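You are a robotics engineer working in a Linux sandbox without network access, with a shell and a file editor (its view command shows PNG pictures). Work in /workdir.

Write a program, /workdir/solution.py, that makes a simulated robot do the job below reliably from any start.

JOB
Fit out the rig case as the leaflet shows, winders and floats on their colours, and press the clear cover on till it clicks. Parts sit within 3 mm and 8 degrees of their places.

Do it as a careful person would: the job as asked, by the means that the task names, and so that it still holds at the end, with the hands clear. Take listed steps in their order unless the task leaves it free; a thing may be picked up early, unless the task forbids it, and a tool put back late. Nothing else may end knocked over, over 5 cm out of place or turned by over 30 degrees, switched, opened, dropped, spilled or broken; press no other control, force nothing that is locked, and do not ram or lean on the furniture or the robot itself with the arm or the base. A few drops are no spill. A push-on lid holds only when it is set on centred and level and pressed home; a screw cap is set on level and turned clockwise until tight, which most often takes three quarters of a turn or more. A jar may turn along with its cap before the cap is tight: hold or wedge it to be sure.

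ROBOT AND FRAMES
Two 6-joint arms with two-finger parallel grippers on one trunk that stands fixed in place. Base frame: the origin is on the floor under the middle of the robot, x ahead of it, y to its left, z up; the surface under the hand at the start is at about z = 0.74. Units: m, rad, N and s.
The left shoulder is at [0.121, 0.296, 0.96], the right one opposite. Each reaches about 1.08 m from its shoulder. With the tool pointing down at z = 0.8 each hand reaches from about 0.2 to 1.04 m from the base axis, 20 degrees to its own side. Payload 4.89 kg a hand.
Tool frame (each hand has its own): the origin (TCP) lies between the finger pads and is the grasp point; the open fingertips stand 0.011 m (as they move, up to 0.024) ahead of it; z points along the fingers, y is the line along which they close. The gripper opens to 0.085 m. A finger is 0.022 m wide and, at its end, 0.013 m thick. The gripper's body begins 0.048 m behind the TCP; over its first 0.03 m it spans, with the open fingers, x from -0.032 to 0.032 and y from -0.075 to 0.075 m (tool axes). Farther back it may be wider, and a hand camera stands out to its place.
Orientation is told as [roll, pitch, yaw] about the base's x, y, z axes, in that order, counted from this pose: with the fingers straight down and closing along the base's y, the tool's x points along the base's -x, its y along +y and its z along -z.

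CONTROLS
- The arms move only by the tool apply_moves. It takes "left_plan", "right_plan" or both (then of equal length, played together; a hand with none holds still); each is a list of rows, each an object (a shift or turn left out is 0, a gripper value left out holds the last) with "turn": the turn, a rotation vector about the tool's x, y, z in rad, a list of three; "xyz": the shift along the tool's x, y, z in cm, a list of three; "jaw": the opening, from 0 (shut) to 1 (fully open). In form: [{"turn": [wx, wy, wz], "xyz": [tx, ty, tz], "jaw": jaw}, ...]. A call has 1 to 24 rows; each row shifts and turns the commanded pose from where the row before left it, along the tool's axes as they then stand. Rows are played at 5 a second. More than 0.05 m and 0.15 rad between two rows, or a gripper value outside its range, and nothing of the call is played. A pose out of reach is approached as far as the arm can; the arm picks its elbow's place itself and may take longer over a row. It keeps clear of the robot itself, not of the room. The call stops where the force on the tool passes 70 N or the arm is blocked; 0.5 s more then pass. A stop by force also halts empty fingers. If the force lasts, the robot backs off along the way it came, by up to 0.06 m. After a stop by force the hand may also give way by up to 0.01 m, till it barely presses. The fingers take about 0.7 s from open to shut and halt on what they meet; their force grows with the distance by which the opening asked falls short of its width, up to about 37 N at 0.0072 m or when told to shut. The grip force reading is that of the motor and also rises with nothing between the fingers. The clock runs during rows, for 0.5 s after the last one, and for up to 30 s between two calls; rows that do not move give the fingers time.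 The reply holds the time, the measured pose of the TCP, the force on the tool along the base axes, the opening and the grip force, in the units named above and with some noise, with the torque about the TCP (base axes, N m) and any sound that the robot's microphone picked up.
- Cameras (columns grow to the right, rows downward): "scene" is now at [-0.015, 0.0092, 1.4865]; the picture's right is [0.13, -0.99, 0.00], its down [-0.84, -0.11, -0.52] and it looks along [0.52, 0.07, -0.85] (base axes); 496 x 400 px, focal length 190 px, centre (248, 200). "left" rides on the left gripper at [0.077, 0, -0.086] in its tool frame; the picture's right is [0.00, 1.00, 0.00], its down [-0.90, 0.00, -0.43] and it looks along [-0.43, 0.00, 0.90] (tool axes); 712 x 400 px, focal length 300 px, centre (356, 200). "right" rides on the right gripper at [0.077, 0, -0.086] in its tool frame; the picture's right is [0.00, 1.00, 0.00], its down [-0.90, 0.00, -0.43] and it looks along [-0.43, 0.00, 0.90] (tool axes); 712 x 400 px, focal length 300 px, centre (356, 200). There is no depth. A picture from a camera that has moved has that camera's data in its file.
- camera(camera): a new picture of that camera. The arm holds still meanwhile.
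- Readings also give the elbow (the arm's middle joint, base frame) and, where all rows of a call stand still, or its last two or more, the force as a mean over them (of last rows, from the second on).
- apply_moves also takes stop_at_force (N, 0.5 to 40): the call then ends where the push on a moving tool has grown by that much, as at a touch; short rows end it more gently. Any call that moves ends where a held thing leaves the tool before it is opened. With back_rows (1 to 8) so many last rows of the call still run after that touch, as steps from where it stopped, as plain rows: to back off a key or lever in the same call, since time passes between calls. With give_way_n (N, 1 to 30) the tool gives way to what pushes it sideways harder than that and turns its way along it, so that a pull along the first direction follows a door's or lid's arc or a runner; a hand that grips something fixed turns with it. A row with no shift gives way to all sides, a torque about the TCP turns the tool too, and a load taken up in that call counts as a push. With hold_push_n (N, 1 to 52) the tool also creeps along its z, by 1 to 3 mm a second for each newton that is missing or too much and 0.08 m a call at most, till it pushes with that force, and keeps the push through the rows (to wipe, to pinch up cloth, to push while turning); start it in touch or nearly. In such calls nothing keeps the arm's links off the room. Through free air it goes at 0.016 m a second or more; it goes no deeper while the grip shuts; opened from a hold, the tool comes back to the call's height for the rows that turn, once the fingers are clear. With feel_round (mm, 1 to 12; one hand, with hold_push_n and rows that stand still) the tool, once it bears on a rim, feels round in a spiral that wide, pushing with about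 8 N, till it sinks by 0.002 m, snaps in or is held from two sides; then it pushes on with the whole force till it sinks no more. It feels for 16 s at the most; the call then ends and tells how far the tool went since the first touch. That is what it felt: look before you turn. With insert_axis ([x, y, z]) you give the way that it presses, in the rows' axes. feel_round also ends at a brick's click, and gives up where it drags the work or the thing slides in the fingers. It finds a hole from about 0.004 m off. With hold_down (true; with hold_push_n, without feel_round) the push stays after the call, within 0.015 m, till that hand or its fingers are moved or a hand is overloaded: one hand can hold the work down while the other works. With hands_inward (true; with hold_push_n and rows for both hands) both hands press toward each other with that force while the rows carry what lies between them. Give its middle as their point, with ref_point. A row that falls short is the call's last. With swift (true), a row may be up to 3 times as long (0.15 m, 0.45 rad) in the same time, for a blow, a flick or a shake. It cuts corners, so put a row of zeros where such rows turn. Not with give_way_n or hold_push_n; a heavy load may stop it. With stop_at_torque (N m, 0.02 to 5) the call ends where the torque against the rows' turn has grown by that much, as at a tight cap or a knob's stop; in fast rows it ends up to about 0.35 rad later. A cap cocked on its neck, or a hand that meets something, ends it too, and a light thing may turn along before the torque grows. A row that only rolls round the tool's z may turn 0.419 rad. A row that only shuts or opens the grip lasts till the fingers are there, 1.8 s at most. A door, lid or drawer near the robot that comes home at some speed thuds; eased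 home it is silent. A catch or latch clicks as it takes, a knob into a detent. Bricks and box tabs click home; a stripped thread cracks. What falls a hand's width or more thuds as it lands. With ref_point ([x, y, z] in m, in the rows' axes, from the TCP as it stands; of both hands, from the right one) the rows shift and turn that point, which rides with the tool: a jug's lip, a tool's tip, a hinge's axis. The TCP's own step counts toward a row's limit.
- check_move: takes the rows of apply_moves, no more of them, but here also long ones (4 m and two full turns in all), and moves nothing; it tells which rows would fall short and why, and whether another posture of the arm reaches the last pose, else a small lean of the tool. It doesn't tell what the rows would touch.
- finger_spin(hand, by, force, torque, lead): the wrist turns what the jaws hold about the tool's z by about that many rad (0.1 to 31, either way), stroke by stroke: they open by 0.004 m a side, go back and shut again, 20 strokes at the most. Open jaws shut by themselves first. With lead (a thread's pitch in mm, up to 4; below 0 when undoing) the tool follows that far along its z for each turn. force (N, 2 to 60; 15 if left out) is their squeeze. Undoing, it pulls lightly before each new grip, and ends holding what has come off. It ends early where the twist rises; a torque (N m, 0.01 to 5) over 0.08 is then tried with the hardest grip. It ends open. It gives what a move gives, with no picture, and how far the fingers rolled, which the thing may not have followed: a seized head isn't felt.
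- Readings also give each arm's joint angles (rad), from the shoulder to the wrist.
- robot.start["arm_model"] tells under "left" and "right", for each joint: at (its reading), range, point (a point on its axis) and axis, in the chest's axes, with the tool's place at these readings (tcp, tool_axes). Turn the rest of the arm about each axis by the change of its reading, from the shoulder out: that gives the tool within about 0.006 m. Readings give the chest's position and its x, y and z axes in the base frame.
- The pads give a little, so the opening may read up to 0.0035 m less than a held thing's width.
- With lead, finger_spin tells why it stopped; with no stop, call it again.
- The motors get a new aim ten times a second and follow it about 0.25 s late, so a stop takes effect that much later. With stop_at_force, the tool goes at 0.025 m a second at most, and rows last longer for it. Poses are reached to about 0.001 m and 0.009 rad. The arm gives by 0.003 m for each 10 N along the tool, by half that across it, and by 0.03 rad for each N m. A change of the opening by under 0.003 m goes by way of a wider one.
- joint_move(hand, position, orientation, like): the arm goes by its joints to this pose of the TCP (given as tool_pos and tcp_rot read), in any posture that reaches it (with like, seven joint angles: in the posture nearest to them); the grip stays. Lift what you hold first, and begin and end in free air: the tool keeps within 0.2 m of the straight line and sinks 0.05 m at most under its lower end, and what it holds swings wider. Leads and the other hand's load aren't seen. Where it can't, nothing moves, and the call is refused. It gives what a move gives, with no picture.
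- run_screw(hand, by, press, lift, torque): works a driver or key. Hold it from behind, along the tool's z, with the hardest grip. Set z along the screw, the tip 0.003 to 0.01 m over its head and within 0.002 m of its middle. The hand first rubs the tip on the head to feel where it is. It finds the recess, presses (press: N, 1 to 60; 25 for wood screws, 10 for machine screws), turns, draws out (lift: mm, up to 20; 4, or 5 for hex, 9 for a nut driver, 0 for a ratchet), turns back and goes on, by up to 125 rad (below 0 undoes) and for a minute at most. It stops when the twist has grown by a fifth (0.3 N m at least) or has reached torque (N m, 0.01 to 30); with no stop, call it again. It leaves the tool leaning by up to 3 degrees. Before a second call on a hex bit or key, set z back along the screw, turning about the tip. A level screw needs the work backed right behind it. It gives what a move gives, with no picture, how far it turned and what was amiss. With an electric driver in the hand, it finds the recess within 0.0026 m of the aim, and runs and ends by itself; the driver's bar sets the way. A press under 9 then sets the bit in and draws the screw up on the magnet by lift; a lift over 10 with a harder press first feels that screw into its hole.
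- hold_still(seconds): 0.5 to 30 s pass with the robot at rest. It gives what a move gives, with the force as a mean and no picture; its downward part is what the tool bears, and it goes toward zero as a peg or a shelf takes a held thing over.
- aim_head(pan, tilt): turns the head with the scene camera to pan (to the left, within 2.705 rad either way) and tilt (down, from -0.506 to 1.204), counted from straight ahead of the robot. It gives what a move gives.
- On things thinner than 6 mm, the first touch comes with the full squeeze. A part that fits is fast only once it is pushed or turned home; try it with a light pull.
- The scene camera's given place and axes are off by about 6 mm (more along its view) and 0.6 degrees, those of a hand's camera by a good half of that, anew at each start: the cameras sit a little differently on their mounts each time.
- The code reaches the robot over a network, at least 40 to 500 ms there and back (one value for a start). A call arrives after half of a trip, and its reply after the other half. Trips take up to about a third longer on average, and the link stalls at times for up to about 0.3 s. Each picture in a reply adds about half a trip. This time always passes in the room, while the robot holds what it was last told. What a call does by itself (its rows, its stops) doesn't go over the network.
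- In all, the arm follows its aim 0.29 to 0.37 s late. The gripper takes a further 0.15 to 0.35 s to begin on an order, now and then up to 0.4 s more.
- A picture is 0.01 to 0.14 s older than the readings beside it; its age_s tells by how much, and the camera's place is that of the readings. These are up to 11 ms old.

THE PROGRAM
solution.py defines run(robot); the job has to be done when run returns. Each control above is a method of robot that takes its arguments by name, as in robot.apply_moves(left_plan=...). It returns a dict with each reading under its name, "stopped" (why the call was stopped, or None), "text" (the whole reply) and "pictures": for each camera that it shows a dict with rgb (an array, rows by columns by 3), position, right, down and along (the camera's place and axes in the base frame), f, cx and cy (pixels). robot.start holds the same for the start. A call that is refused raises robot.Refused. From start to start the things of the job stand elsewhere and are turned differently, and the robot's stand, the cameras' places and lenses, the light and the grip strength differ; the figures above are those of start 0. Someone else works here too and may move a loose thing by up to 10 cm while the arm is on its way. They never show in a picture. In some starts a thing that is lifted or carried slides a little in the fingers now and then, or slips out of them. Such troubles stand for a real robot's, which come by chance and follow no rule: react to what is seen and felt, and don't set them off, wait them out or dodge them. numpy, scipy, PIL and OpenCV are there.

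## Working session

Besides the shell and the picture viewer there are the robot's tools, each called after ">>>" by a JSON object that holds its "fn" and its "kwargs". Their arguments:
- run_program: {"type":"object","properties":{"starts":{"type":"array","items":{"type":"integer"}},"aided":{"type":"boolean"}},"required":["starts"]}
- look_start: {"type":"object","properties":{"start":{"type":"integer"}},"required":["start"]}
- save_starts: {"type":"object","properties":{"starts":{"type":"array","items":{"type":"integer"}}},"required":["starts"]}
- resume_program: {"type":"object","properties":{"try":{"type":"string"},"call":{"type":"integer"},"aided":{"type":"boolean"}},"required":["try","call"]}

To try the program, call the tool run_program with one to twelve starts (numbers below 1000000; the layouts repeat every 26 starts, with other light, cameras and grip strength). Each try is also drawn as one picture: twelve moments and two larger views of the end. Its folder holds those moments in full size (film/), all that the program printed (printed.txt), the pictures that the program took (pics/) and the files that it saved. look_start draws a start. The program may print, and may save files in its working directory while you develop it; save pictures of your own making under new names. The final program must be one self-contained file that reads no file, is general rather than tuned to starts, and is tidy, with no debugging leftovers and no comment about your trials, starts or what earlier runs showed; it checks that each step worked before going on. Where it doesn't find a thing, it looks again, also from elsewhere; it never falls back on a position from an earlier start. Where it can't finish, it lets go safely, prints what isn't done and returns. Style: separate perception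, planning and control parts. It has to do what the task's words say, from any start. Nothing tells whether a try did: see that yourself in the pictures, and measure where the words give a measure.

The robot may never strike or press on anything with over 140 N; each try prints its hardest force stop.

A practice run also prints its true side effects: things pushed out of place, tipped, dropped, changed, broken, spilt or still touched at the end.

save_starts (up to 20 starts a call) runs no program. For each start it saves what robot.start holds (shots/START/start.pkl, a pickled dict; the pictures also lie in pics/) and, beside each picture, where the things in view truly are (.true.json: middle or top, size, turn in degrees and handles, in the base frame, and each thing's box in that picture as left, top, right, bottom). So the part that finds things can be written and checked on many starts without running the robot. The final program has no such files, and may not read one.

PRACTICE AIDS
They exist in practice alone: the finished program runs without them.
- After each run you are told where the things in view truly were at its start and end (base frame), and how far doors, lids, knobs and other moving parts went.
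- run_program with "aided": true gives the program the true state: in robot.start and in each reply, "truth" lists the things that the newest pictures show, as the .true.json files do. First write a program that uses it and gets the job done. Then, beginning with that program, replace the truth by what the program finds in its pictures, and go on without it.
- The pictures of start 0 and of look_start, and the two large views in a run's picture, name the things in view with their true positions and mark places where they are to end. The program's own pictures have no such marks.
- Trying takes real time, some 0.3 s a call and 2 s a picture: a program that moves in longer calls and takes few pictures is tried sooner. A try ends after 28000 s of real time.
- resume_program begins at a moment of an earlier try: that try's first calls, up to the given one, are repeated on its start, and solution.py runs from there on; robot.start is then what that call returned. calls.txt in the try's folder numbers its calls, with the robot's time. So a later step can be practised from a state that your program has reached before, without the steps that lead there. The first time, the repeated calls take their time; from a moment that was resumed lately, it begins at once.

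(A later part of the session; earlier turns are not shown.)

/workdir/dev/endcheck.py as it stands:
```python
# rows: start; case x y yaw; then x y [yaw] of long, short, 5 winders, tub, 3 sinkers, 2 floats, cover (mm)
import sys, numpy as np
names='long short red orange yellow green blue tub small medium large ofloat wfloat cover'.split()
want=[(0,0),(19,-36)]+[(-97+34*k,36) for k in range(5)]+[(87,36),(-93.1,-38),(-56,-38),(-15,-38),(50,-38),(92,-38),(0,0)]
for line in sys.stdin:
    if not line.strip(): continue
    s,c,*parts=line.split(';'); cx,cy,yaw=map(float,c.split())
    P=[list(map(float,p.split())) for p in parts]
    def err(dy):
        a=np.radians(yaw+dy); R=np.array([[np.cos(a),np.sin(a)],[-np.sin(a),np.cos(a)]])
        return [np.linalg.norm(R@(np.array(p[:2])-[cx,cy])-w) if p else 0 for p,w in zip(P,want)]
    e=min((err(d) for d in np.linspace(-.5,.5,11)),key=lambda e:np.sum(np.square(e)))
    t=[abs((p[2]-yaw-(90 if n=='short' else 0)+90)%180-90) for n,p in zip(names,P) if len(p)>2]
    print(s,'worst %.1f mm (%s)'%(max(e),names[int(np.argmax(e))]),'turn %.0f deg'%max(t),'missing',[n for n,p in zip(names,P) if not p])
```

View /workdir/v/a.png

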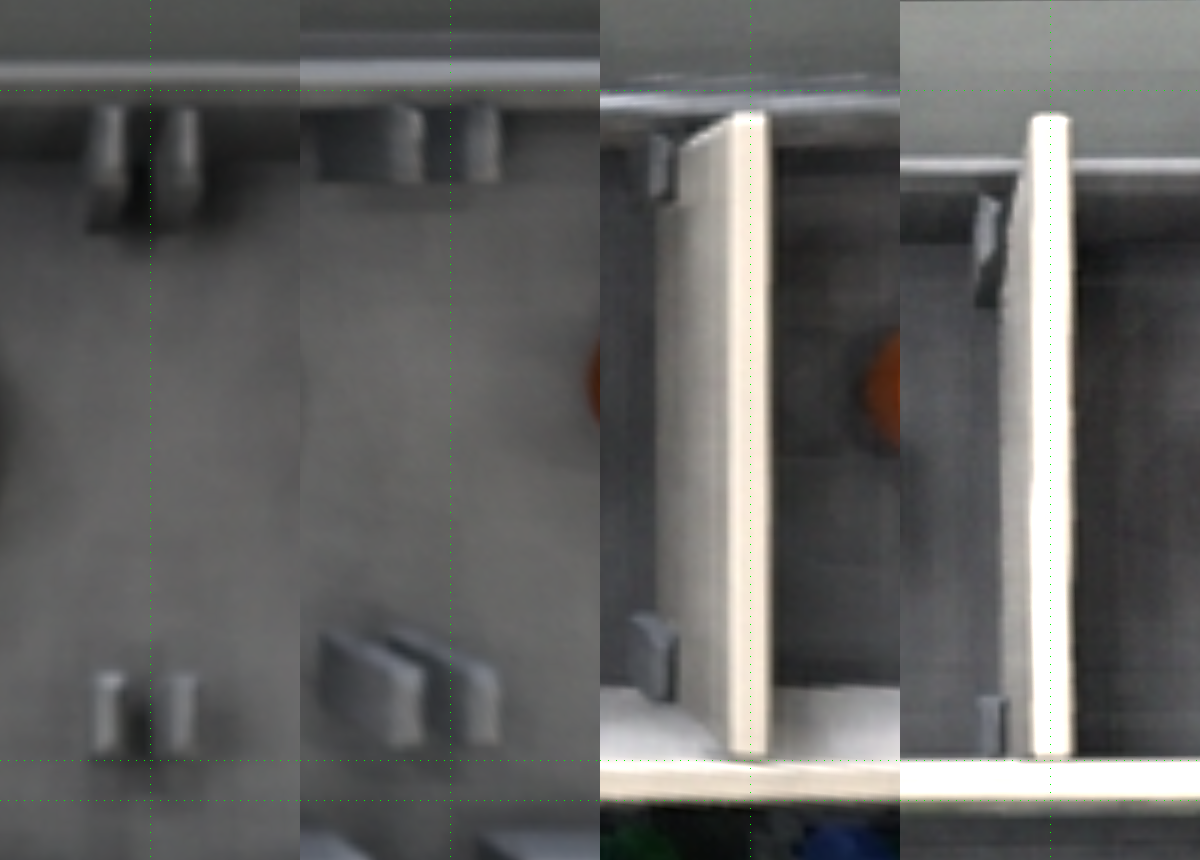

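>>> {"fn": "run_program", "kwargs": {"starts": [375,376,377,379]}}

```text
start 375: the program ran to its end; ended at 1026 s after 532 calls; force stops 0; side effects: none; picture: runs/043_start375/film.png
truly, at the start (base frame, m): rig case middle [0.341, -0.322, 0.752], turned -88.0 degrees; long divider middle [0.44, 0.045, 0.77], turned -90.0 degrees; short divider middle [0.315, 0.115, 0.77], turned -90.0 degrees; red rig winder middle [0.601, 0.07, 0.766], turned 170.0 degrees; orange rig winder middle [0.293, 0.035, 0.775], turned -83.0 degrees; yellow rig winder middle [0.638, 0.155, 0.766], turned -95.0 degrees; green rig winder middle [0.255, -0.028, 0.766], turned 47.0 degrees; blue rig winder middle [0.558, 0.072, 0.775], turned -10.0 degrees; spare hook tub middle [0.606, -0.007, 0.757], turned -114.0 degrees; large sinker middle [0.615, -0.136, 0.762], turned 176.0 degrees; orange float middle [0.535, 0.225, 0.767], turned 36.0 degrees; white float middle [0.549, -0.031, 0.776], turned 161.0 degrees; clear cover middle [0.542, -0.321, 0.782], turned -88.0 degrees; case parts board middle [0.42, 0.045, 0.753], turned -90.0 degrees; red beaded hook middle [0.509, -0.612, 0.756], turned -76.0 degrees; case leaflet middle [0.762, -0.118, 0.873], turned -94.0 degrees
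truly, at the end (base frame, m): rig case middle [0.34, -0.32, 0.752], turned -89.0 degrees; long divider middle [0.34, -0.32, 0.766], turned -89.0 degrees; short divider middle [0.306, -0.338, 0.766], turned 1.0 degrees; red rig winder middle [0.373, -0.222, 0.771], turned 92.0 degrees; orange rig winder middle [0.375, -0.256, 0.771], turned -89.0 degrees; yellow rig winder middle [0.376, -0.29, 0.771], turned -89.0 degrees; green rig winder middle [0.377, -0.323, 0.771], turned 91.0 degrees; blue rig winder middle [0.377, -0.358, 0.771], turned 91.0 degrees; spare hook tub middle [0.378, -0.406, 0.762], turned -161.0 degrees; small sinker middle [0.3, -0.227, 0.763], turned -103.0 degrees; medium sinker middle [0.301, -0.265, 0.765], turned -63.0 degrees; large sinker middle [0.301, -0.306, 0.767], turned 114.0 degrees; orange float middle [0.303, -0.371, 0.772], turned -36.0 degrees; white float middle [0.304, -0.412, 0.772], turned 104.0 degrees; clear cover middle [0.34, -0.32, 0.794], turned -89.0 degrees
The rig case is fitted out and closed.

start 376: the program ran to its end; ended at 981 s after 544 calls; force stops 0; side effects: none; picture: runs/043_start376/film.png
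truly, at the start (base frame, m): rig case middle [0.388, -0.245, 0.752], turned -95.0 degrees; long divider middle [0.489, 0.111, 0.77], turned -88.0 degrees; short divider middle [0.362, 0.176, 0.77], turned -88.0 degrees; red rig winder middle [0.674, 0.003, 0.766], turned 18.0 degrees; orange rig winder middle [0.445, -0.05, 0.775], turned -11.0 degrees; yellow rig winder middle [0.585, 0.271, 0.775], turned -48.0 degrees; green rig winder middle [0.576, -0.039, 0.775], turned -57.0 degrees; blue rig winder middle [0.288, 0.137, 0.748], turned 74.0 degrees; spare hook tub middle [0.366, -0.06, 0.766], turned 0.0 degrees; medium sinker middle [0.692, 0.064, 0.76], turned -148.0 degrees; large sinker middle [0.434, 0.263, 0.771], turned -114.0 degrees; orange float middle [0.336, 0.245, 0.776], turned 104.0 degrees; white float middle [0.42, 0.058, 0.776], turned 143.0 degrees; clear cover middle [0.574, -0.237, 0.782], turned -92.0 degrees; case leaflet middle [0.85, -0.157, 0.873], turned -86.0 degrees; case parts board middle [0.469, 0.11, 0.753], turned -88.0 degrees
truly, at the end (base frame, m): rig case middle [0.388, -0.247, 0.752], turned -95.0 degrees; long divider middle [0.388, -0.247, 0.766], turned -95.0 degrees; short divider middle [0.352, -0.262, 0.766], turned -5.0 degrees; red rig winder middle [0.433, -0.154, 0.771], turned 85.0 degrees; orange rig winder middle [0.43, -0.187, 0.771], turned 85.0 degrees; yellow rig winder middle [0.426, -0.221, 0.771], turned -95.0 degrees; green rig winder middle [0.424, -0.255, 0.771], turned -94.0 degrees; blue rig winder middle [0.421, -0.289, 0.771], turned 85.0 degrees; spare hook tub middle [0.417, -0.338, 0.762], turned 7.0 degrees; small sinker middle [0.358, -0.15, 0.763], turned 163.0 degrees; medium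 sinker middle [0.355, -0.187, 0.765], turned 141.0 degrees; large sinker middle [0.351, -0.229, 0.767], turned -175.0 degrees; orange float middle [0.347, -0.293, 0.772], turned -3.0 degrees; white float middle [0.342, -0.335, 0.772], turned 120.0 degrees; clear cover middle [0.388, -0.247, 0.794], turned -95.0 degrees
The rig case is fitted out and closed.

start 377: the program ran to its end; ended at 1219 s after 651 calls; force stops 0; side effects: none; picture: runs/043_start377/film.png
truly, at the start (base frame, m): rig case middle [0.38, -0.232, 0.752], turned -89.0 degrees; long divider middle [0.479, 0.109, 0.77], turned -92.0 degrees; short divider middle [0.356, 0.182, 0.77], turned -92.0 degrees; red rig winder middle [0.356, 0.271, 0.775], turned -160.0 degrees; orange rig winder middle [0.467, -0.088, 0.754], turned 50.0 degrees; yellow rig winder middle [0.333, -0.049, 0.775], turned -159.0 degrees; green rig winder middle [0.391, 0.036, 0.775], turned -13.0 degrees; blue rig winder middle [0.694, 0.005, 0.766], turned 156.0 degrees; spare hook tub middle [0.58, 0.257, 0.766], turned 110.0 degrees; small sinker middle [0.554, -0.085, 0.758], turned -55.0 degrees; medium sinker middle [0.633, 0.166, 0.76], turned 124.0 degrees; large sinker middle [0.7, 0.226, 0.762], turned 124.0 degrees; orange float middle [0.693, -0.143, 0.767], turned 81.0 degrees; white float middle [0.496, 0.266, 0.776], turned 142.0 degrees; clear cover middle [0.622, -0.332, 0.782], turned 109.0 degrees; case parts board middle [0.459, 0.109, 0.753], turned -92.0 degrees
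truly, at the end (base frame, m): rig case middle [0.381, -0.232, 0.752], turned -89.0 degrees; long divider middle [0.381, -0.232, 0.766], turned -89.0 degrees; short divider middle [0.347, -0.25, 0.766], turned -179.0 degrees; red rig winder middle [0.416, -0.134, 0.771], turned 91.0 degrees; orange rig winder middle [0.417, -0.168, 0.771], turned 91.0 degrees; yellow rig winder middle [0.417, -0.203, 0.771], turned 91.0 degrees; green rig winder middle [0.416, -0.237, 0.771], turned -89.0 degrees; blue rig winder middle [0.418, -0.271, 0.771], turned 91.0 degrees; spare hook tub middle [0.418, -0.319, 0.762], turned 73.0 degrees; small sinker middle [0.342, -0.14, 0.763], turned -48.0 degrees; medium sinker middle [0.342, -0.177, 0.765], turned 170.0 degrees; large sinker middle [0.342, -0.218, 0.767], turned -151.0 degrees; orange float middle [0.344, -0.283, 0.772], turned 17.0 degrees; white float middle [0.344, -0.325, 0.772], turned 59.0 degrees; clear cover middle [0.381, -0.232, 0.794], turned 91.0 degrees
large sinker: it slipped out of the fingers
large sinker: it slipped out of the fingers
The rig case is fitted out and closed.

start 379: the program ran to its end; ended at 1325 s after 773 calls; force stops 0; side effects: none; picture: runs/043_start379/film.png
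truly, at the start (base frame, m): rig case middle [0.282, -0.23, 0.752], turned 78.0 degrees; long divider middle [0.39, 0.195, 0.77], turned -90.0 degrees; short divider middle [0.265, 0.265, 0.77], turned -90.0 degrees; red rig winder middle [0.561, 0.008, 0.766], turned 124.0 degrees; orange rig winder middle [0.556, 0.09, 0.766], turned 113.0 degrees; yellow rig winder middle [0.516, 0.328, 0.755], turned -180.0 degrees; green rig winder middle [0.4, 0.35, 0.775], turned -110.0 degrees; blue rig winder middle [0.343, 0.298, 0.775], turned -97.0 degrees; spare hook tub middle [0.278, 0.171, 0.766], turned 23.0 degrees; medium sinker middle [0.206, 0.067, 0.749], turned 86.0 degrees; large sinker middle [0.251, 0.397, 0.751], turned 176.0 degrees; orange float middle [0.35, 0.227, 0.776], turned -76.0 degrees; white float middle [0.416, 0.049, 0.776], turned -43.0 degrees; clear cover middle [0.507, -0.16, 0.782], turned -92.0 degrees; case leaflet middle [0.719, -0.055, 0.873], turned -84.0 degrees; case parts board middle [0.37, 0.195, 0.753], turned -90.0 degrees
truly, at the end (base frame, m): rig case middle [0.282, -0.235, 0.752], turned 77.0 degrees; long divider middle [0.282, -0.235, 0.766], turned -103.0 degrees; short divider middle [0.32, -0.225, 0.766], turned 167.0 degrees; red rig winder middle [0.226, -0.322, 0.771], turned 77.0 degrees; orange rig winder middle [0.234, -0.288, 0.771], turned 77.0 degrees; yellow rig winder middle [0.241, -0.255, 0.771], turned -103.0 degrees; green rig winder middle [0.248, -0.221, 0.771], turned -103.0 degrees; blue rig winder middle [0.256, -0.189, 0.771], turned -103.0 degrees; spare hook tub middle [0.267, -0.142, 0.762], turned 30.0 degrees; small sinker middle [0.298, -0.334, 0.763], turned -62.0 degrees; medium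 sinker middle [0.307, -0.298, 0.765], turned 145.0 degrees; large sinker middle [0.316, -0.258, 0.767], turned 83.0 degrees; orange float middle [0.33, -0.195, 0.772], turned -92.0 degrees; white float middle [0.339, -0.154, 0.772], turned -61.0 degrees; clear cover middle [0.282, -0.235, 0.794], turned -103.0 degrees
long divider: it slipped out of the fingers
long divider: it slipped out of the fingers
The rig case is fitted out and closed.
```

```bash
cd /workdir && sed -i 's/(19,-36)/(18,-35.5)/' dev/endcheck.py && python3 dev/endcheck.py <<'E'
375;340 -320 -89;340 -320 -89;306 -338 1;373 -222 92;375 -256 -89;376 -290 -89;377 -323 91;377 -358 91;378 -406;300 -227;301 -265;301 -306;303 -371;304 -412;340 -320 -89
376;388 -247 -95;388 -247 -95;352 -262 -5;433 -154 85;430 -187 85;426 -221 -95;424 -255 -94;421 -289 85;417 -338;358 -150;355 -187;351 -229;347 -293;342 -335;388 -247 -95
377;381 -232 -89;381 -232 -89;347 -250 -179;416 -134 91;417 -168 91;417 -203 91;416 -237 -89;418 -271 91;418 -319;342 -140;342 -177;342 -218;344 -283;344 -325;381 -232 91
379;282 -235 77;282 -235 -103;320 -225 167;226 -322 77;234 -288 77;241 -255 -103;248 -221 -103;256 -189 -103;267 -142;298 -334;307 -298;316 -258;330 -195;339 -154;282 -235 -103
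397;347 -234 -85;347 -233 -85;315 -254 -175;374 -134 -85;378 -168 95;381 -202 -85;383 -236 -85;386 -270 -85;390 -317;301 -144;305 -181;309 -222;314 -286;317 -328;347 -234 -85
396;303 -283 -104;303 -283 -104;265 -291 -15;363 -198 -105;354 -230 -105;344 -264 76;337 -297 -104;328 -329 -104;317 -377;289 -183;280 -218;270 -258;254 -322;243 -362;303 -283 -104
E
cmp solution.py runs/043_start379/solution.py && echo "same as the tried file"; grep -nE "^\s*#" solution.py | cut -c1-130; grep -cE "DBG|FAULTS|truth|open\(|pickle" solution.py; cat runs/04[123]_*/printed.txt | grep -c slipped
```

```text
375 worst 1.5 mm (green) turn 1 deg missing []
376 worst 1.4 mm (tub) turn 1 deg missing []
377 worst 1.3 mm (short) turn 0 deg missing []
379 worst 1.2 mm (orange) turn 0 deg missing []
397 worst 2.1 mm (short) turn 0 deg missing []
396 worst 1.3 mm (medium) turn 1 deg missing []
same as the tried file
14:# ---------------------------------------------------------------- geometry
97:# ---------------------------------------------------------------- shapes of the things
102:# The case, in mm from its middle on the table. Rings are x, y, top and outer radius.
270:# How far each kind goes down into its holder, and how far short of the bottom the fingers must leave it.
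301:# ---------------------------------------------------------------- perception: cameras
487:# ---------------------------------------------------------------- perception: the case
606:# ---------------------------------------------------------------- perception: the other things
654:# How firmly a fit is tied to its guess: along, then about, the three axes.
802:# ---------------------------------------------------------------- perception: the scene
806:# The scores at which a thing counts as found in a survey, as seen in its seat, and as fitted beyond doubt.
1192:# ---------------------------------------------------------------- planning: the arm
1287:# ---------------------------------------------------------------- planning: free room
1378:# ---------------------------------------------------------------- planning: grips and transfers
1711:# ---------------------------------------------------------------- control: one hand
1962:# ---------------------------------------------------------------- control: looking round
2195:# ---------------------------------------------------------------- control: carrying one thing
2382:# ---------------------------------------------------------------- control: the job
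0
9
```

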